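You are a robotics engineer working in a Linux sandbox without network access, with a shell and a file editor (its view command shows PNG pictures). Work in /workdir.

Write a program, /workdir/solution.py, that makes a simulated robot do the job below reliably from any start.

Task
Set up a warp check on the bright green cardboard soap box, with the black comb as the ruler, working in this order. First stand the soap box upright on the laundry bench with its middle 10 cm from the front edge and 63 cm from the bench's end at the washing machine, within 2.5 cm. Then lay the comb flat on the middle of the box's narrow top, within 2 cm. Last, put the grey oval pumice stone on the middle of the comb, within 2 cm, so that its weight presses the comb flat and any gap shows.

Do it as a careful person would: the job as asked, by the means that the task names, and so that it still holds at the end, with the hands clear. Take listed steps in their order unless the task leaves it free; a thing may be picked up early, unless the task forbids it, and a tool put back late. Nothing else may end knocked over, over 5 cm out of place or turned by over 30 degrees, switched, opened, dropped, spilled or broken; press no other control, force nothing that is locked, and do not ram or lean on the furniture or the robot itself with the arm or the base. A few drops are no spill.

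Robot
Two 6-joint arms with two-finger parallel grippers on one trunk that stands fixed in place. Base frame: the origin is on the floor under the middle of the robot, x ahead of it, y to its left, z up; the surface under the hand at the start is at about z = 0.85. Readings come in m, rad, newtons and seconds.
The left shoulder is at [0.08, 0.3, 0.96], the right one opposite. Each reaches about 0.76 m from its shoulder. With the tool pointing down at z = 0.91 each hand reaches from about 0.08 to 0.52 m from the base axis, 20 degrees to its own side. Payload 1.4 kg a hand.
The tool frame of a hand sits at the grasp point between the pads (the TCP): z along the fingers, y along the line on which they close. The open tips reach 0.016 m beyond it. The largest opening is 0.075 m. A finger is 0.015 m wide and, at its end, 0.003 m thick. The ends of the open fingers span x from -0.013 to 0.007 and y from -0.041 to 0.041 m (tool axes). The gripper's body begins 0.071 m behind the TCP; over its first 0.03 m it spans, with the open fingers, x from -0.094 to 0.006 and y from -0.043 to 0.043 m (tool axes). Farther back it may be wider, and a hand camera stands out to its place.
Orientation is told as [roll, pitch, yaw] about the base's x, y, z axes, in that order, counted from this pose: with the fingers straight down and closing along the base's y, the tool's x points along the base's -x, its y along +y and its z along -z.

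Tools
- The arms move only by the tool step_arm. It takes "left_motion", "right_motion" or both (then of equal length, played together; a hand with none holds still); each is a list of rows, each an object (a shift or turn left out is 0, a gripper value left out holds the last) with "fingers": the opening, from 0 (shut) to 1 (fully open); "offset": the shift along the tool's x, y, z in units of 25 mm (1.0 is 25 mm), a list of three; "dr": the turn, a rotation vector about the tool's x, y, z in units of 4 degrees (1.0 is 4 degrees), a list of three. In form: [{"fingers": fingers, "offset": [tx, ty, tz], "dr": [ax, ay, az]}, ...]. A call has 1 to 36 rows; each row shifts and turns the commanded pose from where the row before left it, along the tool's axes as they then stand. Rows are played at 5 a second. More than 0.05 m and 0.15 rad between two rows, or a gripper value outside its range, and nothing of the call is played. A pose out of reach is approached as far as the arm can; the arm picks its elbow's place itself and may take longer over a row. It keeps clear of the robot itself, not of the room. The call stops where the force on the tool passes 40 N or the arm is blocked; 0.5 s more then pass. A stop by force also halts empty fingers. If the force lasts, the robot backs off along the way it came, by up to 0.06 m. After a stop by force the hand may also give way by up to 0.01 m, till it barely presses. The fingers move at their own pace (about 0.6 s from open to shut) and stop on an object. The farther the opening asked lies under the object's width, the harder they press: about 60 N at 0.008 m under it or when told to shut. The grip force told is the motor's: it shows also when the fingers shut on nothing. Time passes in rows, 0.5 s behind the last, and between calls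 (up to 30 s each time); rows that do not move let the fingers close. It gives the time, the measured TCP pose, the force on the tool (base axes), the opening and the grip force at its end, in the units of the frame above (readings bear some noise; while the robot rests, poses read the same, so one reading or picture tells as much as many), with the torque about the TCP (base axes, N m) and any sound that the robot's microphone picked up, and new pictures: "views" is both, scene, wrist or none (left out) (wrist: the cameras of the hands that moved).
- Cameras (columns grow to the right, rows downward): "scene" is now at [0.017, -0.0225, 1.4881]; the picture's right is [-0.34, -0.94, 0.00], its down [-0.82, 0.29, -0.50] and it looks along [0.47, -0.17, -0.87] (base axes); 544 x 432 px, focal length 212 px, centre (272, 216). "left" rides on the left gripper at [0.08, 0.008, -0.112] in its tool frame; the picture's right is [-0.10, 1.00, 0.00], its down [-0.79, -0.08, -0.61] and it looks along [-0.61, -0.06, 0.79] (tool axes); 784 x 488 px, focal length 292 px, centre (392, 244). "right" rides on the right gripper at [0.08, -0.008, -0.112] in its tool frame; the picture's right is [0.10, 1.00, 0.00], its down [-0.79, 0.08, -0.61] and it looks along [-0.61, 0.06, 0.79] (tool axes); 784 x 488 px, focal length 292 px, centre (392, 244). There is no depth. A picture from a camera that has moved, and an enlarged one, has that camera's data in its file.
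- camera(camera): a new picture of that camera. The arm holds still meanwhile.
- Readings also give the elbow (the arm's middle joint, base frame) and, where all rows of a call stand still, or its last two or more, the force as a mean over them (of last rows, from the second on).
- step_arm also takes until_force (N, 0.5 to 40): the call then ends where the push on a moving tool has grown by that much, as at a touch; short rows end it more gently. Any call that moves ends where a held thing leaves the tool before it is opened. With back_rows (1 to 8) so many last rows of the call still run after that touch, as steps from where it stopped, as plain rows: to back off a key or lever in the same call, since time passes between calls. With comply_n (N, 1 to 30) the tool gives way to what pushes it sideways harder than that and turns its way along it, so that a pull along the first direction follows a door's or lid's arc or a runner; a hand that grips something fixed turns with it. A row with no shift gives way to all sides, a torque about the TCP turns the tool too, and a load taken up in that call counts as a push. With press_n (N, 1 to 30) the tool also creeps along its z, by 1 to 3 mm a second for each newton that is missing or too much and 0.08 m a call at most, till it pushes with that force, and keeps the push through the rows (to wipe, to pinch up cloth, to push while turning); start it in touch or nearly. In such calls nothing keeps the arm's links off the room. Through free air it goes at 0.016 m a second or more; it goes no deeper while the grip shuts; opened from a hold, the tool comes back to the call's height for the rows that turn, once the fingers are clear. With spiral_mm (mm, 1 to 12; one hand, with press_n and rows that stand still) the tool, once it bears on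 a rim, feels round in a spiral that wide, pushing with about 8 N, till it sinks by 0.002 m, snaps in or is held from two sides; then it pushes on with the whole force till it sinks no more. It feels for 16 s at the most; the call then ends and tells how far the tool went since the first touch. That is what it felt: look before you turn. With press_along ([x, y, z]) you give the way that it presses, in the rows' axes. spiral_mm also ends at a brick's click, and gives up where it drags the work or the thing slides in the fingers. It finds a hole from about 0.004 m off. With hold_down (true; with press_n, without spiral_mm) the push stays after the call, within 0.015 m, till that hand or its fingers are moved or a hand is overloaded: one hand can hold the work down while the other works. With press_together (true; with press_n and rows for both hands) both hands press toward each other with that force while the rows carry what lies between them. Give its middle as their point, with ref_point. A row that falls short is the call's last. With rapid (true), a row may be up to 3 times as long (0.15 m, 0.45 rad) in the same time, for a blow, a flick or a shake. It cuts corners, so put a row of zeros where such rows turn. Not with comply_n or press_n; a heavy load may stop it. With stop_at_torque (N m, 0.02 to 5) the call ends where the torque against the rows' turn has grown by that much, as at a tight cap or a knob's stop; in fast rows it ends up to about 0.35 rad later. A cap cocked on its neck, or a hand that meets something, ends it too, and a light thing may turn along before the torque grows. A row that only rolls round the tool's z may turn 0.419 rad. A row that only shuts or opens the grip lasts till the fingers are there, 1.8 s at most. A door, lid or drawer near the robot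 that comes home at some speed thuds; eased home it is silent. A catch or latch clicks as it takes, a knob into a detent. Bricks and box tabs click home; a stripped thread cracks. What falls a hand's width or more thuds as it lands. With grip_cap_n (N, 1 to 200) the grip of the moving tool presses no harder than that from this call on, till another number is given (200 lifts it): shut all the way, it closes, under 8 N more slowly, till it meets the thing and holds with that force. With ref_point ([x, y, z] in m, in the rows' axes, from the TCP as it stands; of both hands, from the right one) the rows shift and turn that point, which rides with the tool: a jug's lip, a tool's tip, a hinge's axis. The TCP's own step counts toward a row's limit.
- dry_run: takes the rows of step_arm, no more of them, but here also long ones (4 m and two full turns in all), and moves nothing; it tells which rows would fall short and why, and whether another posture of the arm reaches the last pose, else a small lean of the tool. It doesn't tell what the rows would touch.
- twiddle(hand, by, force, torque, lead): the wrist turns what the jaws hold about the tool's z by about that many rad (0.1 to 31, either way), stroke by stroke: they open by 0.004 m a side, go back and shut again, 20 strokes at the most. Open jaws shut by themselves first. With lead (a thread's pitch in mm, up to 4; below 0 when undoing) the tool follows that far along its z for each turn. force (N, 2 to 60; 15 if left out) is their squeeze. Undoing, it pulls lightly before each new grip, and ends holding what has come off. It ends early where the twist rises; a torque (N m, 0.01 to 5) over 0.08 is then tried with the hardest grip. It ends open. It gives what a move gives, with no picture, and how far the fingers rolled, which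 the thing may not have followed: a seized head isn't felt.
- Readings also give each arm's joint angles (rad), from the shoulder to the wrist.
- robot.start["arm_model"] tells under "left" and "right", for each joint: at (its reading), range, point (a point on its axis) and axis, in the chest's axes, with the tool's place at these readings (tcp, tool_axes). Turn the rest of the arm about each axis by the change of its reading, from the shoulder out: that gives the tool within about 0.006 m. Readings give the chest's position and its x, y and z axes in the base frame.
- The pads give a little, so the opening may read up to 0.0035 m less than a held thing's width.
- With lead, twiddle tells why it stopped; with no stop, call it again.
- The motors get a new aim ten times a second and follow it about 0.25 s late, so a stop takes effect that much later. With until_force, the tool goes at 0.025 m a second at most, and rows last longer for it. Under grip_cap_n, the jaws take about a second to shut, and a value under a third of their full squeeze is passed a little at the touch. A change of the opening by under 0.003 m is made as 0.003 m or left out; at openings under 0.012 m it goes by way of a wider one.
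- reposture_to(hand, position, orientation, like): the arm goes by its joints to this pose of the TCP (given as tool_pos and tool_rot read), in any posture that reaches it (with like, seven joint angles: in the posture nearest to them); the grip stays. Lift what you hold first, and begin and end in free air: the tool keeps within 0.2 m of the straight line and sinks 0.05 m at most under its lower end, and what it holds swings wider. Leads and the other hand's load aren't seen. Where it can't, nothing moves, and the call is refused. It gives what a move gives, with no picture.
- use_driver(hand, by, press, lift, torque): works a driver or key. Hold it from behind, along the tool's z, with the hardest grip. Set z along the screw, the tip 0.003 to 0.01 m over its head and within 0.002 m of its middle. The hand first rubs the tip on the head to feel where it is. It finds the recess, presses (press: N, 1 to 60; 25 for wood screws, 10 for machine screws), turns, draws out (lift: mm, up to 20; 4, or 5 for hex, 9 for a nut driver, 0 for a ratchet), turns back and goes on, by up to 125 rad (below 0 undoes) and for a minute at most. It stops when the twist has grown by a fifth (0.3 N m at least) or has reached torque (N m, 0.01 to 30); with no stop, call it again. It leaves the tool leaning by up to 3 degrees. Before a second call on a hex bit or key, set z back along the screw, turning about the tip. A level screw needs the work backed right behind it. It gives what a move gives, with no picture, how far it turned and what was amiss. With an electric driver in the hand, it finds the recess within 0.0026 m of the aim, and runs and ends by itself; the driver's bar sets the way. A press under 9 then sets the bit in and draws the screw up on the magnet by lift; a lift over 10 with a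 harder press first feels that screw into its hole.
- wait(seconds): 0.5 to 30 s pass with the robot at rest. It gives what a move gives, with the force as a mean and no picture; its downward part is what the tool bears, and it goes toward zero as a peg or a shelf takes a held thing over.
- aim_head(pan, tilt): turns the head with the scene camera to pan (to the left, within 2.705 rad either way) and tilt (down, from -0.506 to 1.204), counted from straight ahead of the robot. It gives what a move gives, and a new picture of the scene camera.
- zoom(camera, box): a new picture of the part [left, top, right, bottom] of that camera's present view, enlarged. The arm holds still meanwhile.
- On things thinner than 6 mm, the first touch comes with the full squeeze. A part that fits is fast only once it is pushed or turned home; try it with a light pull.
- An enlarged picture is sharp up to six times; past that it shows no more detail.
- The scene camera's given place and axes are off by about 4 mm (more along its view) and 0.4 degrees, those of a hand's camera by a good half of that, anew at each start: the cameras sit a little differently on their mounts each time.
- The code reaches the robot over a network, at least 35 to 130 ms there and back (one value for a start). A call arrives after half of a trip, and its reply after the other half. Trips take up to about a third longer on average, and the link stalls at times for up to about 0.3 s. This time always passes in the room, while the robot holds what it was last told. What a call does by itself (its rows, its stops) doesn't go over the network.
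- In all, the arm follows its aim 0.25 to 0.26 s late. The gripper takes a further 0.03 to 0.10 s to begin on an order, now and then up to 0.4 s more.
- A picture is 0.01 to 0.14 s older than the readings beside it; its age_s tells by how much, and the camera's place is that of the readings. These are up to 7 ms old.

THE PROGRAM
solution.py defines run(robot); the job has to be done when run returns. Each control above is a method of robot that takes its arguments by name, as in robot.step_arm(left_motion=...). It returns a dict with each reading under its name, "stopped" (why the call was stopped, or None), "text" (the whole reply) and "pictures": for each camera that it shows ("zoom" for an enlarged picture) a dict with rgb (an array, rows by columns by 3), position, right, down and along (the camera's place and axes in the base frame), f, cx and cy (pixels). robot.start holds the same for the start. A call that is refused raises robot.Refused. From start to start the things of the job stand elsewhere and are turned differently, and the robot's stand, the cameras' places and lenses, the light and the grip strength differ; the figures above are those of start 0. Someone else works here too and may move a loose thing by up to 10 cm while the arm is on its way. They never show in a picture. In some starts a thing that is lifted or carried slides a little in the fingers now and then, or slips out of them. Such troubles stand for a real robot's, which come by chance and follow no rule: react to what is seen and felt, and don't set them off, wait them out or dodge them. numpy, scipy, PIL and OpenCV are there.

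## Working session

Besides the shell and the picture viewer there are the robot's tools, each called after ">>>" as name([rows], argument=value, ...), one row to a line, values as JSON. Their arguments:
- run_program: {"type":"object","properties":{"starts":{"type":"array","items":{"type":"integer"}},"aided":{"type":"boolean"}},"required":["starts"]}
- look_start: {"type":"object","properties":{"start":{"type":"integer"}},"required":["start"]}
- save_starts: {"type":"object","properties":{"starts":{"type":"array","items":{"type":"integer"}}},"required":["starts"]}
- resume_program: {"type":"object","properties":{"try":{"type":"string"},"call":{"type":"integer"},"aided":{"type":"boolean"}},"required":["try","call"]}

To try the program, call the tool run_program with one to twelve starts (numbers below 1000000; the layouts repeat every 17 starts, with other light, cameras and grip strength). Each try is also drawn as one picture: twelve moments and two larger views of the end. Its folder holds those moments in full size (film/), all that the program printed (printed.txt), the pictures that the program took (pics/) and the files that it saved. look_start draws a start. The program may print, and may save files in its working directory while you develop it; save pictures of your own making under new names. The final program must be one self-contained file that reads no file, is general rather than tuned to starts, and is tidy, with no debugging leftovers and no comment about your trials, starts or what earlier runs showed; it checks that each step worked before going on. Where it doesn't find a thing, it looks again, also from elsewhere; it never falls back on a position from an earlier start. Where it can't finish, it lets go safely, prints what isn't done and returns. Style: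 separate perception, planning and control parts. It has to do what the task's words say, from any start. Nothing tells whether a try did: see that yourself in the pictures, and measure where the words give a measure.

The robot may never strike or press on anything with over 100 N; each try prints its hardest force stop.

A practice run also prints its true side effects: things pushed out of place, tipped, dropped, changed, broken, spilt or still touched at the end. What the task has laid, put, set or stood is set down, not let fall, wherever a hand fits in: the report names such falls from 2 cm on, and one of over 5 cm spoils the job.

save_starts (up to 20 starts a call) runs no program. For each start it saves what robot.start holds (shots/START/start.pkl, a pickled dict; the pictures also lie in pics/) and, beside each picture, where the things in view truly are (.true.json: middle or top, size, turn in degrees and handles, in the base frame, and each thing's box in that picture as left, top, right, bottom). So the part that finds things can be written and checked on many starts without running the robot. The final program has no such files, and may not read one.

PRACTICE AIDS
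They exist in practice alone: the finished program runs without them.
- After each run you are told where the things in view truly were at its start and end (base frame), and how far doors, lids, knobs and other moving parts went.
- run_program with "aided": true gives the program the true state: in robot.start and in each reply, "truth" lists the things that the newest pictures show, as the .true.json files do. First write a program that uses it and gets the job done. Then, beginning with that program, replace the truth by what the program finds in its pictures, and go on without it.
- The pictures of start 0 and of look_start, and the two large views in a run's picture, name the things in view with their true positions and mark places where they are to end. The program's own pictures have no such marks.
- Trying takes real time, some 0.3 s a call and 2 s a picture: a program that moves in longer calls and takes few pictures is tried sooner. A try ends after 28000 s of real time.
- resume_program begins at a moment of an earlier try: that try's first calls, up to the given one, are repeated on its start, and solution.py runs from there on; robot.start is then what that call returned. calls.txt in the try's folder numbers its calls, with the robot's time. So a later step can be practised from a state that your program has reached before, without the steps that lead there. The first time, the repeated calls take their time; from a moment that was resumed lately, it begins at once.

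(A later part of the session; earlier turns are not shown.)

```bash
cd /workdir && cat src/d_plan.py src/e_control.py
```

```text
# ======================================================================================
# Planning
# ======================================================================================

TRAVEL_Z = 0.985
TILTS = np.radians([8, 15, 22, 29, 36, 43])
GRASP_OFFSETS = {BOX: (0, -0.012, -0.024),
                 COMB: (-0.008, -0.03, 0.03, -0.066, 0.066),
                 STONE: (0,)}
HALF_TURN = Pose.level(0, 0, 0, np.pi)


class Reach:
    """Closed-form joint angles of one arm, to tell how well it reaches a pose."""

    def __init__(self, model, chest):
        points = np.array(model["point"]) + chest
        tool = Pose(turn(turn_of(np.array(model["tool_axes"]).T)), np.array(model["tcp"]) + chest)
        roll_axis = np.array(model["axis"][6])
        centre = points[6] + roll_axis * ((points[5] - points[6]) @ roll_axis)
        self.base = np.r_[points[0, :2], points[1, 2]]
        self.shoulder_offset = np.linalg.norm(points[1] - self.base)
        self.upper, self.fore, self.wrist = np.linalg.norm(
            np.diff([points[1], points[3], points[4], centre], axis=0), axis=1)
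        self.centre_in_tool = tool.inverse().apply(centre)
        joints = [1, 3, 4, 5, 6]
        zero = np.array(model["at"])[joints] - self.angles(tool)
        self.limits = np.array(model["range"])[joints] - zero[:, None]
        self.limits[1, 0] = 0.3

    def angles(self, tool):
        """Shoulder, elbow bend and the three wrist angles; the bend is 0 when out of reach."""
        centre = tool.apply(self.centre_in_tool) - self.base
        out = np.r_[centre[:2], 0] / np.hypot(*centre[:2])
        across = np.array([-out[1], out[0], 0])
        x, y, z = tool.R.T
        tilt = np.arctan2(z @ out, -z[2])
        r = centre @ out - self.shoulder_offset - self.wrist * np.sin(tilt)
        h = centre[2] + self.wrist * np.cos(tilt)
        cosine = (r * r + h * h - self.upper ** 2 - self.fore ** 2) / (2 * self.upper * self.fore)
        bend = np.arccos(np.clip(cosine, -1, 1))
        rise = np.arctan2(h, r) + np.arctan2(self.fore * np.sin(bend),
                                             self.upper + self.fore * np.cos(bend))
        return np.array([-rise, bend, rise - bend - tilt, np.arcsin(np.clip(z @ across, -1, 1)),
                         np.arctan2(x @ across, y @ across)])

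    def margin(self, tool):
        """The least angle that any joint has to spare."""
        angles = self.angles(tool)
        return min((angles - self.limits[:, 0]).min(), (self.limits[:, 1] - angles).min())


def between(start, end, fraction):
    return start.nudged(start.step_to(end) * fraction)


def round_axis(start, end, fraction, axis):
    """A pose on the way from start to end that swings round an upright axis."""
    frames = [Pose.level(*axis[:2], 0, np.arctan2(*(pose.p - axis)[1::-1])) for pose in (start, end)]
    local = [frame.inverse() @ pose for frame, pose in zip(frames, (start, end))]
    return between(*frames, fraction) @ between(*local, fraction)


def backed_off(tool, height):
    """The tool raised by that much and drawn back along the plane of its fingers."""
    back = np.cross(UP, tool.R[:, 1])
    return tool.shifted(height * (UP + 0.6 * back / np.linalg.norm(back)))


def at_travel_height(tool):
    return backed_off(tool, max(TRAVEL_Z - tool.p[2], 0))


def skin(corners):
    """Points spread over a convex body, on the lines between its corners."""
    first, second = np.triu_indices(len(corners), 1)
    mix = np.linspace(0, 1, 13)[:, None, None]
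    points = (corners[first] * mix + corners[second] * (1 - mix)).reshape(-1, 3)
    return points[np.unique(np.round(points / 0.008), axis=0, return_index=True)[1]]


HAND_SKIN = {thing: np.vstack([skin(part) for part in hand_parts(thing.opening)[:3] + [HAND_CAMERA]])
             for thing in STACK}
THING_SKIN = {thing: skin(CUBOID * thing.size) for thing in STACK}


def clearance(points, blocks):
    """The least distance from points to any of the blocks (pose, size); below 0 inside."""
    least = 1.0
    for pose, size in blocks:
        if np.linalg.norm(pose.p - points[0]) < 0.4:
            beyond = np.abs(pose.inverse().apply(points)) - size / 2
            distance = np.linalg.norm(np.maximum(beyond, 0), axis=1) + np.minimum(beyond.max(1), 0)
            least = min(least, distance.min())
    return least


def is_level(pose):
    return pose.R[2, 2] > 0.95


def level_on(thing, point, yaw, surface):
    return Pose.level(point[0], point[1], surface + thing.size[2] / 2, yaw)


@dataclass
class World:
    bench: Bench
    poses: dict
    clutter: list

    def blocks(self, *left_out):
        return [(pose, thing.size) for thing, pose in self.poses.items() if thing not in left_out]

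    def with_thing(self, thing, pose):
        return replace(self, poses={**self.poses, thing: pose})

    def under(self, thing, pose):
        """The things that carry this one at that pose."""
        return [other for other, place in self.poses.items()
                if other is not thing and other.top(place) < thing.bottom(pose) + 0.001
                and clearance(pose.p[None] * (1, 1, 0) + place.p * UP, [(place, other.size)]) < 0.01]

    def load_on(self, thing):
        """The topmost thing that rests on this one, or None."""
        return next((other for other in STACK[::-1] if other in self.poses
                     and thing in self.under(other, self.poses[other])), None)

    def goal(self, thing):
        """Where the job wants the thing, given where the ones before it are."""
        if thing is BOX:
            return level_on(BOX, self.bench.mark, self.bench.corner.yaw, BENCH_Z)
        support = STACK[STACK.index(thing) - 1]
        pose = self.poses[support]
        middle = pose.p
        if thing is STONE:
            # Halfway to the box's centre line, where the stone is safest from tipping.
            middle = middle - pose.R[:, 1] * ((middle - self.poses[BOX].p) @ pose.R[:, 1]) / 2
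        return level_on(thing, middle, pose.yaw, support.top(pose))

    def miss(self, thing):
        """How far the thing's middle is from where the job wants it; infinite if not on it."""
        if not all(other in self.poses for other in STACK[:STACK.index(thing) + 1]):
            return np.inf
        pose, goal = self.poses[thing], self.goal(thing)
        if not is_level(pose) or abs(pose.p[2] - goal.p[2]) > 0.002:
            return np.inf
        middle = goal.p if thing is not STONE else self.poses[COMB].p
        return np.linalg.norm((pose.p - middle)[:2])


@dataclass(frozen=True)
class Move:
    """One hand takes a thing from start to goal; grasp is the tool's pose in the thing's axes."""
    hand: str
    thing: Thing
    start: Pose
    goal: Pose
    grasp: Pose
    merit: float


def grasp_on(thing, tilt, offset):
    """The tool leans about the closing line, with the pads' middle beside the thing's middle."""
    depth = thing.size[2] / 2 - thing.tip_height
    pad = TIP - depth * np.array([np.sin(FINGER_LEAN), 0, np.cos(FINGER_LEAN)])
    axes = turn([0, -tilt, 0]) @ TOOL_DOWN
    return Pose(axes, np.array([offset, 0, 0]) - axes @ pad)


class Planner:
    """Chooses hands, grasps and places. margins: for each hand, how well it reaches a pose."""

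    def __init__(self, margins):
        self.margins = margins

    def merit(self, world, hand, thing, pose, grasp):
        """How good it is to take or leave the thing at this pose; -inf if it can't be done."""
        tool = pose @ grasp
        margin = self.margins[hand]
        spare = min(margin(tool), margin(tool.shifted(0.03 * UP)))
        if spare <= 0 or margin(at_travel_height(tool)) <= 0:
            return -np.inf
        if tool.apply(HAND_CAMERA)[:, 2].min() < BENCH_Z + 0.035:
            return -np.inf
        points = tool.apply(HAND_SKIN[thing])
        room = clearance(points, world.blocks(thing, *world.under(thing, pose)))
        if room < 0.003:
            return -np.inf
        return (5 * min(spare - 0.35, 0) + 250 * min(room - 0.015, 0)
                + 60 * min(clearance(points, world.clutter) - 0.008, 0))

    def direct(self, world, thing, goals, hands=HANDS):
        """The best single move of the thing to one of the goals (pose, cost), or None."""
        best = None
        for hand, tilt, offset in itertools.product(hands, TILTS, GRASP_OFFSETS[thing]):
            grasp = grasp_on(thing, tilt, offset)
            merit = -2 * abs(tilt - FINGER_LEAN) - 40 * abs(offset - GRASP_OFFSETS[thing][0])
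            ends = []
            for options in ([(world.poses[thing], 0)], goals):
                if merit > (best.merit if best else -np.inf):
                    turned = [(pose @ flip, cost) for pose, cost in options
                              for flip in (IDENTITY, HALF_TURN)]
                    merits = [self.merit(world, hand, thing, pose, grasp) - cost
                              for pose, cost in turned]
                    merit += max(merits)
                    ends.append(turned[np.argmax(merits)][0])
            if merit > (best.merit if best else -np.inf):
                best = Move(hand, thing, *ends, grasp, merit)
        return best

    @staticmethod
    def goals(world, thing):
        """The thing's goal, and the same place with a turn, which costs a little."""
        turns = (0,) if thing is COMB else (0, -0.3, 0.3, -0.6, 0.6)
        goal = world.goal(thing)
        return [(goal @ Pose.level(0, 0, 0, yaw), 1.5 * abs(yaw)) for yaw in turns]

    @staticmethod
    def free_spots(world, thing):
        """Poses on the bare bench, off the box's mark, where a hand can get round the thing."""
        others = world.blocks(thing) + world.clutter
        if thing is not BOX:
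            others.append((world.goal(BOX), np.array([COMB.size[0], 0.07, 0.09])))
        spots = []
        for depth, along in itertools.product((0.03, 0.08, 0.13), np.arange(-0.3, 0.45, 0.04)):
            point = world.bench.corner.apply([depth + thing.size[0] / 2, FROM_END + along, 0])
            pose = level_on(thing, point, world.bench.corner.yaw, BENCH_Z)
            if clearance(pose.apply(THING_SKIN[thing]), others) > 0.03:
                spots.append(pose)
        return spots

    def aside(self, world, thing):
        """A move of the thing to a free spot near it."""
        spots = [(pose, 5 * np.linalg.norm(pose.p - world.poses[thing].p))
                 for pose in self.free_spots(world, thing)]
        return self.direct(world, thing, sorted(spots, key=lambda spot: spot[1])[:20])

    def bring(self, world, thing):
        """The move to the thing's goal, or one to a spot from which that goes better."""
        goals = self.goals(world, thing)
        best = self.direct(world, thing, goals)
        if best and best.merit > -2:
            return best
        merit = best.merit if best else -np.inf
        middle = np.array([0.8 * world.bench.mark[0], 0, BENCH_Z])
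        spots = sorted(self.free_spots(world, thing), key=lambda s: np.linalg.norm(s.p - middle))
        for spot in spots[:12]:
            first = self.direct(world, thing, [(spot, 0)])
            second = first and self.direct(world.with_thing(thing, spot), thing, goals)
            if second and first.merit + second.merit - 1.5 > merit:
                best, merit = first, first.merit + second.merit - 1.5
        return best

    def next_move(self, world, thing):
        """What to do now to get this thing of the stack to its goal, or None."""
        load = world.load_on(thing)
        if load:
            return self.aside(world, load)
        place = world.goal(thing).apply(THING_SKIN[thing])
        for other in STACK[:STACK.index(thing):-1]:
            if other in world.poses and clearance(place, [(world.poses[other], other.size)]) < 0.025:
                return self.aside(world, world.load_on(other) or other)
        return self.bring(world, thing)


def carry_route(world, thing, start, goal, grasp):
    """Poses of the thing from over start to over goal, as low as what lies between allows."""
    count = max(2, int(np.linalg.norm(goal.p - start.p) / 0.015) + 2)
    points = np.vstack([THING_SKIN[thing], grasp.apply(HAND_SKIN[thing])])
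    obstacles = world.blocks(thing) + world.clutter
    lowest = BENCH_Z + thing.size[2] / 2 + 0.015
    route, heights = [], []
    for fraction in np.linspace(0, 1, count):
        pose = between(start, goal, fraction)
        z = max(lowest, pose.p[2] + 0.018) if fraction in (0, 1) else lowest
        while clearance(pose.shifted((z - pose.p[2]) * UP).apply(points), obstacles) < 0.014:
            z += 0.005
        route.append(pose)
        heights.append(z)
    heights = ndimage.maximum_filter1d(heights, 5)
    heights = np.minimum(np.maximum.accumulate(heights), np.maximum.accumulate(heights[::-1])[::-1])
    return [pose.shifted((z - pose.p[2]) * UP) for pose, z in zip(route, heights)]


# ======================================================================================
# Control: the head and the arms
# ======================================================================================

ROW_SHIFT, ROW_TURN, MOST_ROWS = 0.025, np.radians(4), 36


class Trouble(Exception):
    """A step went wrong; the job takes a new look and goes on from what it sees."""


class Head:
    FRONT = (0.0, 0.92)

    def __init__(self, robot):
        self.robot = robot
        self.offset = IDENTITY
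        self.wide = View.of(robot.start["pictures"]["scene"])

    def corrected(self, view):
        return view.at(view.pose @ self.offset)

    def aim(self, pan, tilt):
        self.wide = View.of(self.robot.aim_head(pan=pan, tilt=tilt)["pictures"]["scene"])

    def zoom(self, points):
        """An enlarged picture that shows these points."""
        pixels = np.clip(self.corrected(self.wide).project(points), 0, self.wide.size)
        half = np.maximum(np.ptp(pixels, axis=0) / 2, self.wide.size / 12)
        middle = np.clip((pixels.min(0) + pixels.max(0)) / 2, half, self.wide.size - half)
        box = [int(value) for value in np.r_[middle - half, middle + half]]
        reply = self.robot.zoom(camera="scene", box=box)
        return self.corrected(View.of(reply["pictures"]["zoom"]))

    def close_up(self, point):
        return self.zoom(point + block((-0.14, 0.14), (-0.14, 0.14), (0,)))


class Arm:
    """One arm. Its poses are true ones: the motors' readings, corrected by its camera."""

    def __init__(self, robot, name):
        self.robot, self.name = robot, name
        self.reach = Reach(robot.start["arm_model"][name], np.array(robot.start["chest position"]))
        self.error = IDENTITY
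        self.shifts = []
        self.view = None
        self.note(robot.start)
        self.command = self.reading
        self.parked = False

    def note(self, reply):
        axes = Rotation.from_euler("xyz", reply[f"{self.name}_tool_rot"]).as_matrix() @ TOOL_DOWN
        self.reading = Pose(axes, np.array(reply[f"{self.name}_tool_pos"], float))
        self.width = reply[f"{self.name}_grip_width"]
        self.elbow = np.array(reply[f"{self.name}_elbow"], float)
        if self.name in reply["pictures"]:
            view = View.of(reply["pictures"][self.name])
            self.view = view.at(self.reading.inverse() @ view.pose)

    @property
    def pose(self):
        return self.reading @ self.error

    def margin(self, pose):
        return self.reach.margin(pose @ self.error.inverse())

    def bodies(self, from_outside=False):
        """The parts of the arm that can hide things from its own camera, or from the head's."""
        parts = [self.pose.apply(part) for part in hand_parts(self.width)]
        if from_outside:
            wrist = self.pose.apply(self.reach.centre_in_tool - (0, 0, self.reach.wrist))
            stalk = np.vstack([HAND_CAMERA, block((-0.02,), (-0.02, 0.02), (-0.17, -0.11))])
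            parts.append(self.pose.apply(stalk))
            for ends in ((parts[3].mean(0), wrist), (wrist, self.elbow)):
                parts.append(np.vstack([end + 0.08 * CUBOID for end in ends]))
        return parts

    def see(self, bench_map, empty=False):
        """Corrects the pose by the last picture. Gives that picture at its true place."""
        shift = camera_shift(self.view, self.width) if empty else None
        if shift is not None:
            self.shifts.append(shift)
        mount = self.view.pose.shifted(np.median(self.shifts, axis=0) if self.shifts else 0)
        camera = bench_map.locate(self.view.at(self.pose @ mount))
        if camera is not None:
            error = self.reading.inverse() @ camera @ mount.inverse()
            if np.linalg.norm(error.p) < 0.03 and np.linalg.norm(turn_of(error.R)) < 0.25:
                self.error = error
        trace("see", self, shift, camera)  # DEBUG
        return self.view.at(self.pose @ mount)

    def play(self, commands, opening=None, picture=False, **options):
        """Sends commanded poses, one a row, and raises Trouble if the arm is stopped."""
        rows, last = [], self.command
        for command in commands:
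            step = IDENTITY.step_to(last.inverse() @ command)
            rows.append({"offset": (step[:3] / ROW_SHIFT).tolist(),
                         "dr": (step[3:] / ROW_TURN).tolist()})
            last = command
        if opening is not None:
            rows[0]["fingers"] = float(np.clip(opening / MAX_OPENING, 0, 1))
        self.parked = False
        for first in range(0, len(rows), MOST_ROWS):
            part = rows[first:first + MOST_ROWS]
            if picture and first + len(part) == len(rows):
                options["views"] = "wrist"
            reply = self.robot.step_arm(**{f"{self.name}_motion": part}, **options)
            self.note(reply)
            self.command = commands[first + len(part) - 1]
            trace("play", self, len(part), reply)  # DEBUG
            if reply["stopped"]:
                self.command = self.reading
                raise Trouble(f"the {self.name} arm stopped: {reply['stopped']}")

    def follow(self, commands, pace, **options):
        """Goes through commanded poses at up to pace metres a row, easing in and out."""
        corners = [self.command, *commands]
        steps = np.array([a.step_to(b) for a, b in zip(corners, corners[1:])])
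        costs = np.maximum(np.linalg.norm(steps[:, :3], axis=1) / pace,
                           np.linalg.norm(steps[:, 3:], axis=1) / min(4 * pace, 0.12))
        marks = np.r_[0, (costs + 1e-6).cumsum()]
        speeds = np.ones(int(marks[-1]) + 3)
        speeds[[0, -1]] = 0.4
        places = np.interp(speeds.cumsum() / speeds.sum() * marks[-1], marks, range(len(marks)))
        legs = np.minimum(places.astype(int), len(steps) - 1)
        rows = [corners[leg].nudged(steps[leg] * (place - leg)) for leg, place in zip(legs, places)]
        self.play(rows + rows[-1:], **options)

    def move(self, *poses, pace=0.02, **options):
        self.follow([pose @ self.error.inverse() for pose in poses], pace, **options)
        if np.linalg.norm(self.pose.p - poses[-1].p) > 0.03:
            raise Trouble(f"the {self.name} arm didn't get where it was sent")

    def correct(self, target, **options):
        """Adds what is still missing to the command, which takes up the joints' sag."""
        self.follow([self.command.nudged(self.pose.step_to(target))], 0.012, **options)

    def settle(self, target, within=0.0015, tries=4):
        for _ in range(tries):
            gap = self.pose.step_to(target)
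            if np.linalg.norm(gap[:3]) < within and np.linalg.norm(gap[3:]) < 0.015:
                return
            self.correct(target)

    def hold_still(self, rows=1, **options):
        self.play([self.command] * rows, **options)

    def travel(self, pose, **options):
        """Rises clear of the things, swings round the shoulder and comes down to the pose."""
        ends = [at_travel_height(self.pose), at_travel_height(pose)]
        swing = [round_axis(*ends, fraction, self.reach.base) for fraction in np.linspace(0, 1, 9)]
        self.move(*swing, pose, pace=0.035, **options)

    def park(self):
        """Goes to the robot's side, out of the head's sight of the bench."""
        if not self.parked:
            heading = Pose.level(*self.reach.base[:2], 0, np.sign(self.reach.base[1]) * 1.45)
            self.travel(heading @ Pose(turn([0, -0.15, 0]) @ TOOL_DOWN, np.array([0.22, 0, TRAVEL_Z])))
            self.parked = True
```

```bash
cd /workdir && cat src/f_job.py build.py dbgdraw.py dbgtail.py lib.py mont.py
```

```text
# ======================================================================================
# The job
# ======================================================================================

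MOST_MOVES = 24
MOST_TROUBLES = 10


class Job:
    def __init__(self, robot):
        self.robot = robot
        self.head = Head(robot)
        self.arms = {name: Arm(robot, name) for name in HANDS}
        self.planner = Planner({name: arm.margin for name, arm in self.arms.items()})
        self.map = BenchMap(Grid(0.15, 0.9, -0.8, 0.7))
        self.world = None

    # ---- Looking ---------------------------------------------------------------------

    def survey(self):
        """Calibrates the head, finds the bench's edges and maps its top."""
        for arm in self.arms.values():
            arm.move(arm.pose.shifted(0.08 * UP), picture=True)
        first_poses = [(arm, arm.reading, arm.width) for arm in self.arms.values()]
        self.clear_hands()

        middle = Grid(0.3, 0.72, -0.3, 0.12)
        views = []
        for pan, tilt in (Head.FRONT, (0.45, 1.2), (0.1, 0.45), (-0.9, 0.7)):
            self.head.aim(pan, tilt)
            views.append(self.head.zoom(middle.corners()))
        self.head.offset = calibrate_head(views, middle)
        trace("head", self.head.offset)  # DEBUG
        for view in views:
            self.map.add(self.head.corrected(view))

        self.world = World(self.find_bench(), {}, [])
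        self.head.aim(*Head.FRONT)
        for y in (-0.64, -0.25, 0.14):
            self.map.add(self.head.zoom(Grid(0.26, 0.74, y, y + 0.42).corners()))
        for arm, reading, width in first_poses:
            now = arm.reading, arm.width
            arm.reading, arm.width = reading, width
            arm.see(self.map, empty=True)
            arm.reading, arm.width = now

    def find_bench(self):
        for pan, tilt, y in ((-0.6, 0.8, -0.15), (-0.3, 0.95, 0.0), (-0.9, 0.7, -0.3)):
            self.head.aim(pan, tilt)
            front = find_front_edge(self.head.zoom(Grid(0.2, 0.55, y - 0.2, y + 0.2).corners()), y)
            if front is not None:
                view = self.head.zoom(front.apply(block((0, 0.35), (-0.4 - y, -1.05 - y), (0,))))
                bench = find_bench_end(view, front)
                if bench is not None:
                    trace("mark", bench.mark, bench.corner.yaw)  # DEBUG
                    return bench
        raise Trouble("the bench's front edge or its end at the washing machine wasn't found")

    def clear_hands(self):
        for arm in self.arms.values():
            arm.park()

    def covers(self, thing, pose):
        """The other things that stand high enough to hide this one."""
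        return [place.apply(other.points) for other, place in self.world.poses.items()
                if other is not thing and other.top(place) > thing.top(pose) + 0.002]

    def confirm(self, thing, view, pose, arm_bodies=()):
        """The thing's Fit if the picture shows it resting near this pose."""
        return fit_outline(thing, view, pose, RESTING, [*arm_bodies, *self.covers(thing, pose)])

    def find(self, thing, overview, last):
        """Looks where the thing was last, then on the stack, then all over the bench."""
        close_ups = []

        def fit_near(guess):
            if not any(np.linalg.norm(point - guess.p) < 0.04 for point, _ in close_ups):
                close_ups.append((guess.p, self.head.close_up(guess.p)))
            _, view = min(close_ups, key=lambda shot: np.linalg.norm(shot[0] - guess.p))
            return self.confirm(thing, view, guess)

        if last is not None:
            fit = self.confirm(thing, overview, last)
            if fit is None or thing.bottom(last) > BENCH_Z + 0.002 or self.covers(thing, last):
                fit = fit_near(last)
            if fit is not None:
                return fit.pose
        others = [pose.apply(other.points) for other, pose in self.world.poses.items()
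                  if other is not thing]
        fits = [fit_near(guess) for guess in search_bench(thing, overview, self.world.bench)[:9]]
        fits = [fit for fit in fits if fit is not None]
        if fits:
            return max(fits, key=lambda fit: fit.support + 0.05 * is_level(fit.pose)).pose
        return None

    def look(self):
        """Brings the world up to date from the head camera, with the hands out of the way."""
        self.clear_hands()
        poses, bench = self.world.poses, self.world.bench
        overview = self.head.zoom(Grid(0.28, 0.8, -0.56, 0.5).corners())
        for thing in STACK[::-1]:
            pose = self.find(thing, overview, poses.pop(thing, None))
            if pose is not None:
                poses[thing] = pose
        self.world.clutter = find_clutter(overview, bench, [pose.apply(thing.points)
                                                            for thing, pose in poses.items()])
        trace("world", self.world)  # DEBUG

    # ---- Handling --------------------------------------------------------------------

    def track(self, arm, thing, pose):
        """The thing's pose as the open hand's camera now shows it."""
        fit = self.confirm(thing, arm.see(self.map, empty=True), pose, arm.bodies())
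        if fit is None:
            fit = self.confirm(thing, self.head.close_up(pose.p), pose, arm.bodies(True))
        if fit is None:
            raise Trouble(f"the {thing.name} is no longer where it was")
        self.world.poses[thing] = fit.pose
        return fit.pose

    def pick(self, arm, move):
        """Closes the fingers on the thing. Gives its pose in the tool's axes."""
        thing = move.thing
        above = thing.size[2] - thing.tip_height + 0.012
        arm.travel(backed_off(move.start @ move.grasp, above + 0.03),
                   opening=thing.opening, picture=True)
        pose = self.track(arm, thing, move.start)
        arm.correct(backed_off(pose @ move.grasp, above), picture=True)
        pose = self.track(arm, thing, pose)
        tool = pose @ move.grasp
        arm.settle(backed_off(tool, above), within=0.003, tries=2)
        arm.correct(tool.shifted(0.006 * UP), picture=True)
        self.track(arm, thing, pose)
        arm.settle(tool, within=0.001)
        arm.hold_still(7, opening=0, grip_cap_n=thing.grip_force, picture=True)
        view = arm.see(self.map)
        if not self.holds(arm, thing):
            arm.hold_still(3, opening=thing.opening)
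            raise Trouble(f"the fingers didn't close on the {thing.name}")
        hold = arm.pose.inverse() @ pose
        hold = hold.nudged([0, -hold.p[1], 0, 0, 0, 0])
        fit = fit_outline(thing, view, arm.pose @ hold, RESTING / 4, arm.bodies())
        trace("grasp", arm, tool, hold, fit and arm.pose.inverse() @ fit.pose)  # DEBUG
        if fit is not None:
            hold = arm.pose.inverse() @ fit.pose
        self.in_hand(arm, thing, view, hold)  # DEBUG
        return hold

    @staticmethod
    def holds(arm, thing):
        return -0.009 < arm.width - thing.size[1] < 0.004

    def in_hand(self, arm, thing, view, hold):
        """The held thing's pose in the tool's axes, as the hand's camera shows it."""
        fit = fit_outline(thing, view, arm.pose @ hold, HELD, arm.bodies(), axes=arm.pose.R)
        trace("held", arm, hold, fit and arm.pose.inverse() @ fit.pose)  # DEBUG
        return hold if fit is None else arm.pose.inverse() @ fit.pose

    def carry(self, arm, thing, hold, poses):
        arm.move(*[pose @ hold.inverse() for pose in poses], picture=True)
        if not self.holds(arm, thing):
            raise Trouble(f"the {thing.name} slipped out of the fingers")
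        view = arm.see(self.map)
        return view, self.in_hand(arm, thing, view, hold)

    def place(self, arm, move, hold):
        thing, goal = move.thing, move.goal
        route = carry_route(self.world, thing, arm.pose @ hold, goal, hold.inverse())
        near = next(k for k, pose in enumerate(route)
                    if np.linalg.norm((pose.p - goal.p)[:2]) < 0.075)
        view, hold = self.carry(arm, thing, hold, route[:near + 1])
        covers = [*arm.bodies(), (arm.pose @ hold).apply(thing.points)]
        for support in self.world.under(thing, goal):
            fit = self.confirm(support, view, self.world.poses[support], covers)
            trace("support", support, self.world.poses[support], fit)  # DEBUG
        view, hold = self.carry(arm, thing, hold, route[near:])
        tool = goal @ hold.inverse()
        arm.settle(tool.shifted(0.012 * UP), within=0.002, tries=2)
        arm.correct(tool.shifted(0.005 * UP), picture=True)
        view = arm.see(self.map)
        hold = self.in_hand(arm, thing, view, hold)
        arm.settle(goal @ hold.inverse(), within=0.001)
        trace("release", arm, goal, arm.pose @ hold)  # DEBUG
        self.world.poses[thing] = goal
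        arm.hold_still(3, opening=thing.size[1] + 0.012)
        arm.move(backed_off(arm.pose, thing.size[2] - thing.tip_height + 0.015), pace=0.01)

    # ---- The order of the work -------------------------------------------------------

    def unfinished(self, share):
        """The first thing that misses its place by more than this share of its tolerance."""
        return next((thing for thing in STACK
                     if self.world.miss(thing) > share * thing.tolerance), None)

    def work(self):
        self.survey()
        troubles = 0
        for _ in range(MOST_MOVES):
            self.look()
            thing = self.unfinished(0.6)
            if thing is None:
                return
            move = thing in self.world.poses and self.planner.next_move(self.world, thing)
            trace("move", move)  # DEBUG
            if not move:
                raise Trouble(f"no way to move the {thing.name}")
            arm = self.arms[move.hand]
            try:
                self.place(arm, move, self.pick(arm, move))
            except Trouble as trouble:
                print(f"Trying again: {trouble}.")
                troubles += 1
                if troubles > 2:
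                    raise


def run(robot):
    job = Job(robot)
    try:
        job.work()
        print("Done.")
    except Trouble as trouble:
        print(f"Not done: {trouble}.")
import glob,sys
s=''.join(open(f).read() for f in sorted(glob.glob('/workdir/src/[a-y]_*.py')))
if 'final' in sys.argv: s=''.join(l for l in s.splitlines(True) if not l.rstrip().endswith('# DEBUG'))
else: s+='\n\n'+open('/workdir/dbgdraw.py').read()+open('/workdir/dbgtail.py').read()+''.join(open(f).read() for f in sys.argv[1:])
compile(s,'solution.py','exec');open('/workdir/solution.py','w').write(s)
def draw_fit(a,size=260):
    _,thing,view,guess,pose,edges,hidden,image,ag,n,filled=a
    c=outline(view,(pose or guess).apply(thing.points))[0]
    c=np.clip(c,0,view.size);mid=(c.min(0)+c.max(0))/2;r=max((c.max(0)-c.min(0)).max()*.65,20);k=size/2/r
    M=np.float32([[k,0,size/2-mid[0]*k],[0,k,size/2-mid[1]*k]])
    im=np.clip(view.rgb[...,::-1]*1.4,0,255).astype(np.uint8);im[hidden,0]=np.clip(im[hidden,0].astype(int)+50,0,255)
    o=cv2.warpAffine(im,M,(size,size));l=cv2.warpAffine((image*255).astype(np.uint8),M,(size,size))
    T=lambda p:np.round((p*k+M[:,2])*8).astype(np.int32)
    cv2.polylines(o,[T(outline(view,guess.apply(thing.points))[0])],True,(255,255,0),1,cv2.LINE_AA,3)
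    if pose: cv2.polylines(o,[T(outline(view,pose.apply(thing.points))[0])],True,(0,255,255),1,cv2.LINE_AA,3)
    for e in edges: cv2.circle(o,tuple(T(e).tolist()),8,(0,0,255),-1,8,3)
    cv2.putText(o,f'{thing.name[:6]} {ag}/{n} {filled:.2f}',(2,12),0,.45,(255,255,255))
    return o,l


import pickle, traceback, time
_LOG=open('log.txt','w');_FITS=[];_RAW=[];_STATE={}
np.set_printoptions(suppress=True,linewidth=200)
def _md(s): return ' '.join(f'{x:.1f}' for x in s[:3]*1000)+' / '+' '.join(f'{x:.1f}' for x in np.degrees(s[3:]))
def _w(*a): print(*a,file=_LOG,flush=True)
def _ps(p): return f'{p.p.round(4).tolist()} y{np.degrees(p.yaw):.1f}'+('' if is_level(p) else ' TIPPED')
def trace(k,*a):
    if k=='fit':
        th,view,guess,pose,edges,hidden,image,ag,n,fl=a
        im=draw_fit((k,)+a,200)[0];cv2.putText(im,str(len(_FITS)),(2,195),0,.5,(255,255,255));_FITS.append(im)
        _w(f'   fit#{len(_FITS)-1} {th.name} f{view.focal:.0f}',pose and _md(guess.step_to(pose)),f'{ag}/{n} {fl:.2f}')
        _RAW.append((th.name,cv2.imencode('.png',view.rgb)[1] if not _RAW or _STATE.get('rgb') is not view.rgb else None,view.pose.R,view.pose.p,view.focal,view.centre,guess.R,guess.p,np.packbits(hidden)));_STATE['rgb']=view.rgb
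    elif k=='play':
        arm,n,r=a;_w(f"  play {arm.name[0]} t{r['t']} n{n} at {arm.pose.p.round(4).tolist()} lag {_md(arm.command.step_to(arm.reading))} F{r[arm.name+'_wrist_force']} w{arm.width} g{r[arm.name+'_finger_force']}",r['stopped'] or '',*[f'{q}={v}' for q,v in r.items() if 'sound' in q or 'heard' in q])
    elif k=='see':
        arm,shift,cam=a;_w('   see',arm.name[0],'err',_md(arm.reading.step_to(arm.pose)),'shift',None if shift is None else (shift*1000).round(1),_STATE.pop('loc',None),'FAILED' if cam is None else '')
    elif k=='locate': _STATE['loc']=a
    elif k=='head': _w('head',_md(IDENTITY.step_to(a[0])))
    elif k=='world': _w('WORLD',*[f'{t.name[:4]} {_ps(p)} miss {a[0].miss(t)*1000:.1f};' for t,p in a[0].poses.items()],len(a[0].clutter))
    elif k=='move':
        m=a[0];_w('MOVE',m and f'{m.hand} {m.thing.name} tilt {np.degrees(np.arccos(-m.grasp.R[2,2])):.0f} to {_ps(m.goal)} merit {m.merit:.1f}')
    elif k=='grasp': _w(' GRASP off',_md(a[1].step_to(a[0].pose)),'fit',a[3] and _md(a[2].step_to(a[3])))
    elif k=='held': _w(' HELD',a[2] and _md(a[1].step_to(a[2])))
    elif k=='support': _w(' SUPPORT',a[0].name,a[2] and _md(a[1].step_to(a[2].pose)))
    elif k=='release': _w(' RELEASE off',_md(a[1].step_to(a[2])))
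    else: _w(k,*a)
_run=run
def run(robot):
    import builtins
    globals()['print']=lambda *a,**k:(builtins.print(*a,**k),'file' in k or builtins.print('PRINT',*a,file=_LOG,flush=True))
    try: _run(robot)
    except Exception: _w(traceback.format_exc());raise
    finally:
        ims=_FITS+[np.zeros((200,200,3),np.uint8)]*(-len(_FITS)%8)
        if ims: cv2.imwrite('fits.png',np.vstack([np.hstack(ims[i:i+8]) for i in range(0,len(ims),8)]))
        pickle.dump(_RAW,open('fits.pkl','wb'));_LOG.flush()
import glob,pickle,json,time,sys
from mont import mont
TR=[]
def trace(*a): TR.append(a)
for f in sorted(glob.glob('/workdir/src/[a-y]_*.py')): exec(compile(open(f).read(),f,'exec'))
np.set_printoptions(suppress=True,linewidth=200)
def mmdeg(s): return np.r_[s[:3]*1000,np.degrees(s[3:])].round(1)
def truth(s):
    T={}
    for c in ['left','right','scene']:
        for t in json.load(open(f'/workdir/shots/{s%17}/pics/000_{c}.true.json'))['things']: T[t['name']]=t
    return T
def probe(p): return {t:r for t,r,c in pickle.load(open(f'/workdir/runs/{p}/log.pkl','rb'))}
exec(open('/workdir/dbgdraw.py').read())
import sys,cv2,numpy as np
def mont(out,cols,files,h=None):
    ims=[cv2.imread(f) if isinstance(f,str) else f for f in files]
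    if h: ims=[cv2.resize(i,(int(i.shape[1]*h/i.shape[0]),h),interpolation=cv2.INTER_AREA) for i in ims]
    H=max(i.shape[0] for i in ims);W=max(i.shape[1] for i in ims)
    rows=(len(ims)+cols-1)//cols
    a=np.zeros((rows*H,cols*W,3),np.uint8)
    for k,i in enumerate(ims):
        if i.ndim==2: i=np.dstack([i]*3)
        a[k//cols*H:k//cols*H+i.shape[0],k%cols*W:k%cols*W+i.shape[1]]=i
    cv2.imwrite(out,a)
if __name__=='__main__': mont(sys.argv[1],int(sys.argv[2]),sys.argv[3:])
```

```bash
cd /workdir && cat runs/005_start0/log.txt; ls runs/005_start0 runs/005_start0/pics; cat runs/005_start0/calls.txt | cut -c1-150
```

```text
  play r t2.2 n8 at [0.3962, -0.3002, 0.9597] lag -1.4 -0.1 -4.5 / -0.0 0.9 0.2 F[0.5, -0.5, -1.3] w0.0751 g0.0 
  play l t4.5 n8 at [0.3974, 0.2976, 0.9584] lag -0.6 -0.4 -7.3 / 0.0 0.9 -0.0 F[-0.9, -0.7, -1.3] w0.0751 g0.1 
  play r t8.5 n17 at [0.0869, -0.5198, 0.9849] lag 0.4 -1.4 -0.1 / 0.2 0.1 0.2 F[0.4, -3.3, 1.0] w0.0751 g0.1 
  play l t12.5 n17 at [0.0882, 0.5173, 0.9846] lag 1.7 -1.1 -0.4 / -0.1 0.3 -0.2 F[1.7, 3.2, 1.1] w0.0751 g0.1 
head 3.5 -3.4 6.1 / 0.1 0.2 0.1
front 0.24182278 0.004615261
mark [ 0.45098678 -0.14542573  0.85      ] 0.0034906585039879024
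   see r err 2.7 0.6 -0.4 / -0.3 0.8 3.4 shift [-2.4  2.5  1.3] (328, 298) 
   see l err 2.9 -0.8 -1.2 / 0.4 0.7 -3.0 shift [-0.6 -1.2 -0.7] (384, 349) 
search pumice stone [0.82, 0.81, 0.81]
   fit#0 pumice stone f1266 3.3 -0.6 0.0 / 0.0 0.0 -0.6 120/120 0.89
   fit#1 pumice stone f1266 3.3 -0.7 0.0 / 0.0 0.0 9.3 120/120 0.89
   fit#2 pumice stone f1266 3.3 -0.6 0.0 / 0.0 0.0 -10.6 120/120 0.89
search comb [0.78, 0.63, 0.6]
   fit#3 comb f1266 5.3 -0.3 0.0 / 0.0 0.0 0.0 114/120 0.93
   fit#4 comb f1266 5.3 -0.3 0.0 / 0.0 0.0 10.0 114/120 0.93
   fit#5 comb f1266 5.3 -0.3 0.0 / 0.0 0.0 -10.0 114/120 0.93
search soap box [0.91, 0.76, 0.75, 0.55, 0.55, 0.54, 0.92, 0.8, 0.79]
   fit#6 soap box f1266 -1.3 -0.3 0.0 / 0.0 0.0 0.1 118/120 0.94
   fit#7 soap box f1266 0.6 -0.5 0.0 / 0.0 0.0 -0.1 117/120 0.96
   fit#8 soap box f1266 -1.3 -0.3 0.0 / 0.0 -0.0 -9.9 118/120 0.94
   fit#9 soap box f1266 -1.3 -0.3 0.0 / 0.0 0.0 10.1 118/120 0.94
   fit#10 soap box f1266 0.6 -0.5 0.0 / 0.0 0.0 -10.1 117/120 0.96
   fit#11 soap box f1266 0.6 -0.5 0.0 / 0.0 0.0 9.9 117/120 0.96
   fit#12 soap box f1266 -5.0 -1.8 0.0 / 0.0 0.0 17.9 20/120 0.57
   fit#13 soap box f1266 -6.6 -3.5 0.0 / -0.0 -0.0 10.1 15/120 0.56
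   fit#14 soap box f1266 -7.0 -3.0 0.0 / -0.0 0.0 -1.2 17/120 0.57
WORLD pumi [0.4299, 0.1214, 0.864] y-0.6 miss inf; comb [0.5431, -0.2222, 0.852] y0.0 miss inf; soap [0.5453, 0.0181, 0.879] y-0.1 miss 188.8; 9
MOVE right soap box tilt 43 to [0.451, -0.1454, 0.879] y0.2 merit -0.7
  play r t34.3 n28 at [0.491, 0.0167, 0.9703] lag -2.3 -1.4 4.6 / 0.2 0.2 0.1 F[-7.9, -7.7, -3.3] w0.0641 g0.2 
   see r err 1.2 -1.9 -4.1 / -3.7 0.6 2.5 shift None (315, 271) 
   fit#15 soap box f292 0.7 0.1 0.0 / 0.0 0.0 0.2 120/120 0.94
  play r t36.8 n7 at [0.5121, 0.019, 0.9375] lag -2.3 -0.6 6.4 / 0.2 -0.3 -0.1 F[-3.1, -2.4, 0.1] w0.0641 g0.1 
   see r err 1.2 -2.0 -4.5 / -3.8 0.7 2.4 shift None (322, 284) 
   fit#16 soap box f292 27.1 -7.2 0.0 / 0.0 0.0 -8.9 34/120 0.52
PRINT Trying again: the soap box is no longer where it was.
  play r t43.8 n29 at [0.086, -0.5221, 0.9841] lag -0.5 -3.7 -0.9 / -0.0 0.3 -0.3 F[1.2, -2.1, 0.6] w0.0641 g0.1 
   fit#17 pumice stone f340 1.3 -0.3 0.0 / 0.0 0.0 -2.7 99/120 0.78
   fit#18 pumice stone f1270 -0.0 0.1 0.0 / 0.0 0.0 0.2 120/120 0.88
   fit#19 comb f340 1.5 0.0 0.0 / 0.0 0.0 -0.2 117/120 0.78
   fit#20 comb f1266 0.1 0.0 0.0 / 0.0 0.0 -0.0 113/120 0.93
   fit#21 soap box f340 0.2 -11.2 0.0 / 0.0 0.0 1.3 33/120 0.34
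   fit#22 soap box f1270 0.3 -11.7 0.0 / 0.0 0.0 2.0 32/120 0.34
search soap box [0.68, 0.66, 0.66, 0.74, 0.71, 0.71, 0.66, 0.66, 0.65]
   fit#23 soap box f1266 2.4 -2.1 0.0 / 0.0 0.0 -1.0 36/120 0.73
   fit#24 soap box f1266 2.6 -2.2 0.0 / 0.0 -0.0 8.8 37/120 0.73
   fit#25 soap box f1266 2.2 -2.1 0.0 / 0.0 0.0 -10.9 36/120 0.73
   fit#26 soap box f1266 -2.2 -2.5 0.0 / 0.0 0.0 13.4 35/120 0.67
   fit#27 soap box f1266 -5.5 -2.3 0.0 / 0.0 0.0 22.8 32/120 0.66
   fit#28 soap box f1266 8.8 -2.1 0.0 / 0.0 0.0 5.0 39/120 0.67
   fit#29 soap box f1266 5.2 -12.5 0.0 / 0.0 0.0 -14.0 34/120 0.62
   fit#30 soap box f1266 -9.0 -12.2 0.0 / 0.0 0.0 -4.3 37/120 0.63
   fit#31 soap box f1266 -9.6 6.4 0.0 / 0.0 0.0 9.1 30/120 0.71
WORLD pumi [0.4299, 0.1215, 0.864] y-0.5 miss inf; comb [0.5432, -0.2222, 0.852] y0.0 miss inf; 8
MOVE False
PRINT Not done: no way to move the soap box.
runs/005_start0:
calls.txt
film
film.png
fits.pkl
fits.png
log.txt
pics
printed.txt
solution.py

runs/005_start0/pics:
000_left.json
000_left.png
000_right.json
000_right.png
000_scene.json
000_scene.png
001_right.json
001_right.png
002_left.json
002_left.png
006_scene.json
006_scene.png
007_zoom.json
007_zoom.png
008_scene.json
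008_scene.png
009_zoom.json
009_zoom.png
010_scene.json
010_scene.png
011_zoom.json
011_zoom.png
012_scene.json
012_scene.png
013_zoom.json
013_zoom.png
014_scene.json
014_scene.png
015_zoom.json
015_zoom.png
016_zoom.json
016_zoom.png
017_scene.json
017_scene.png
018_zoom.json
018_zoom.png
019_zoom.json
019_zoom.png
020_zoom.json
020_zoom.png
021_zoom.json
021_zoom.png
022_zoom.json
022_zoom.png
023_zoom.json
023_zoom.png
024_zoom.json
024_zoom.png
025_right.json
025_right.png
027_right.json
027_right.png
028_zoom.json
028_zoom.png
031_zoom.json
031_zoom.png
032_zoom.json
032_zoom.png
033_zoom.json
033_zoom.png
034_zoom.json
034_zoom.png
035_zoom.json
035_zoom.png
1 2.2 s step_arm
2 4.5 s step_arm
3 8.5 s step_arm
4 12.5 s step_arm
5 13.8 s aim_head
6 13.9 s zoom
7 15.4 s aim_head
8 15.5 s zoom
9 17.1 s aim_head
10 17.2 s zoom
11 19.0 s aim_head
12 19.1 s zoom
13 21.6 s aim_head
14 21.7 s zoom
15 23.5 s zoom
16 25.0 s aim_head
17 25.1 s zoom
18 25.4 s zoom
19 25.6 s zoom
20 26.8 s zoom
21 27.0 s zoom
22 27.2 s zoom
23 27.4 s zoom
24 34.3 s step_arm
25 36.8 s step_arm
26 37.4 s zoom
27 43.8 s step_arm
28 43.9 s zoom
29 44.1 s zoom
30 44.2 s zoom
31 44.4 s zoom
32 44.6 s zoom
```

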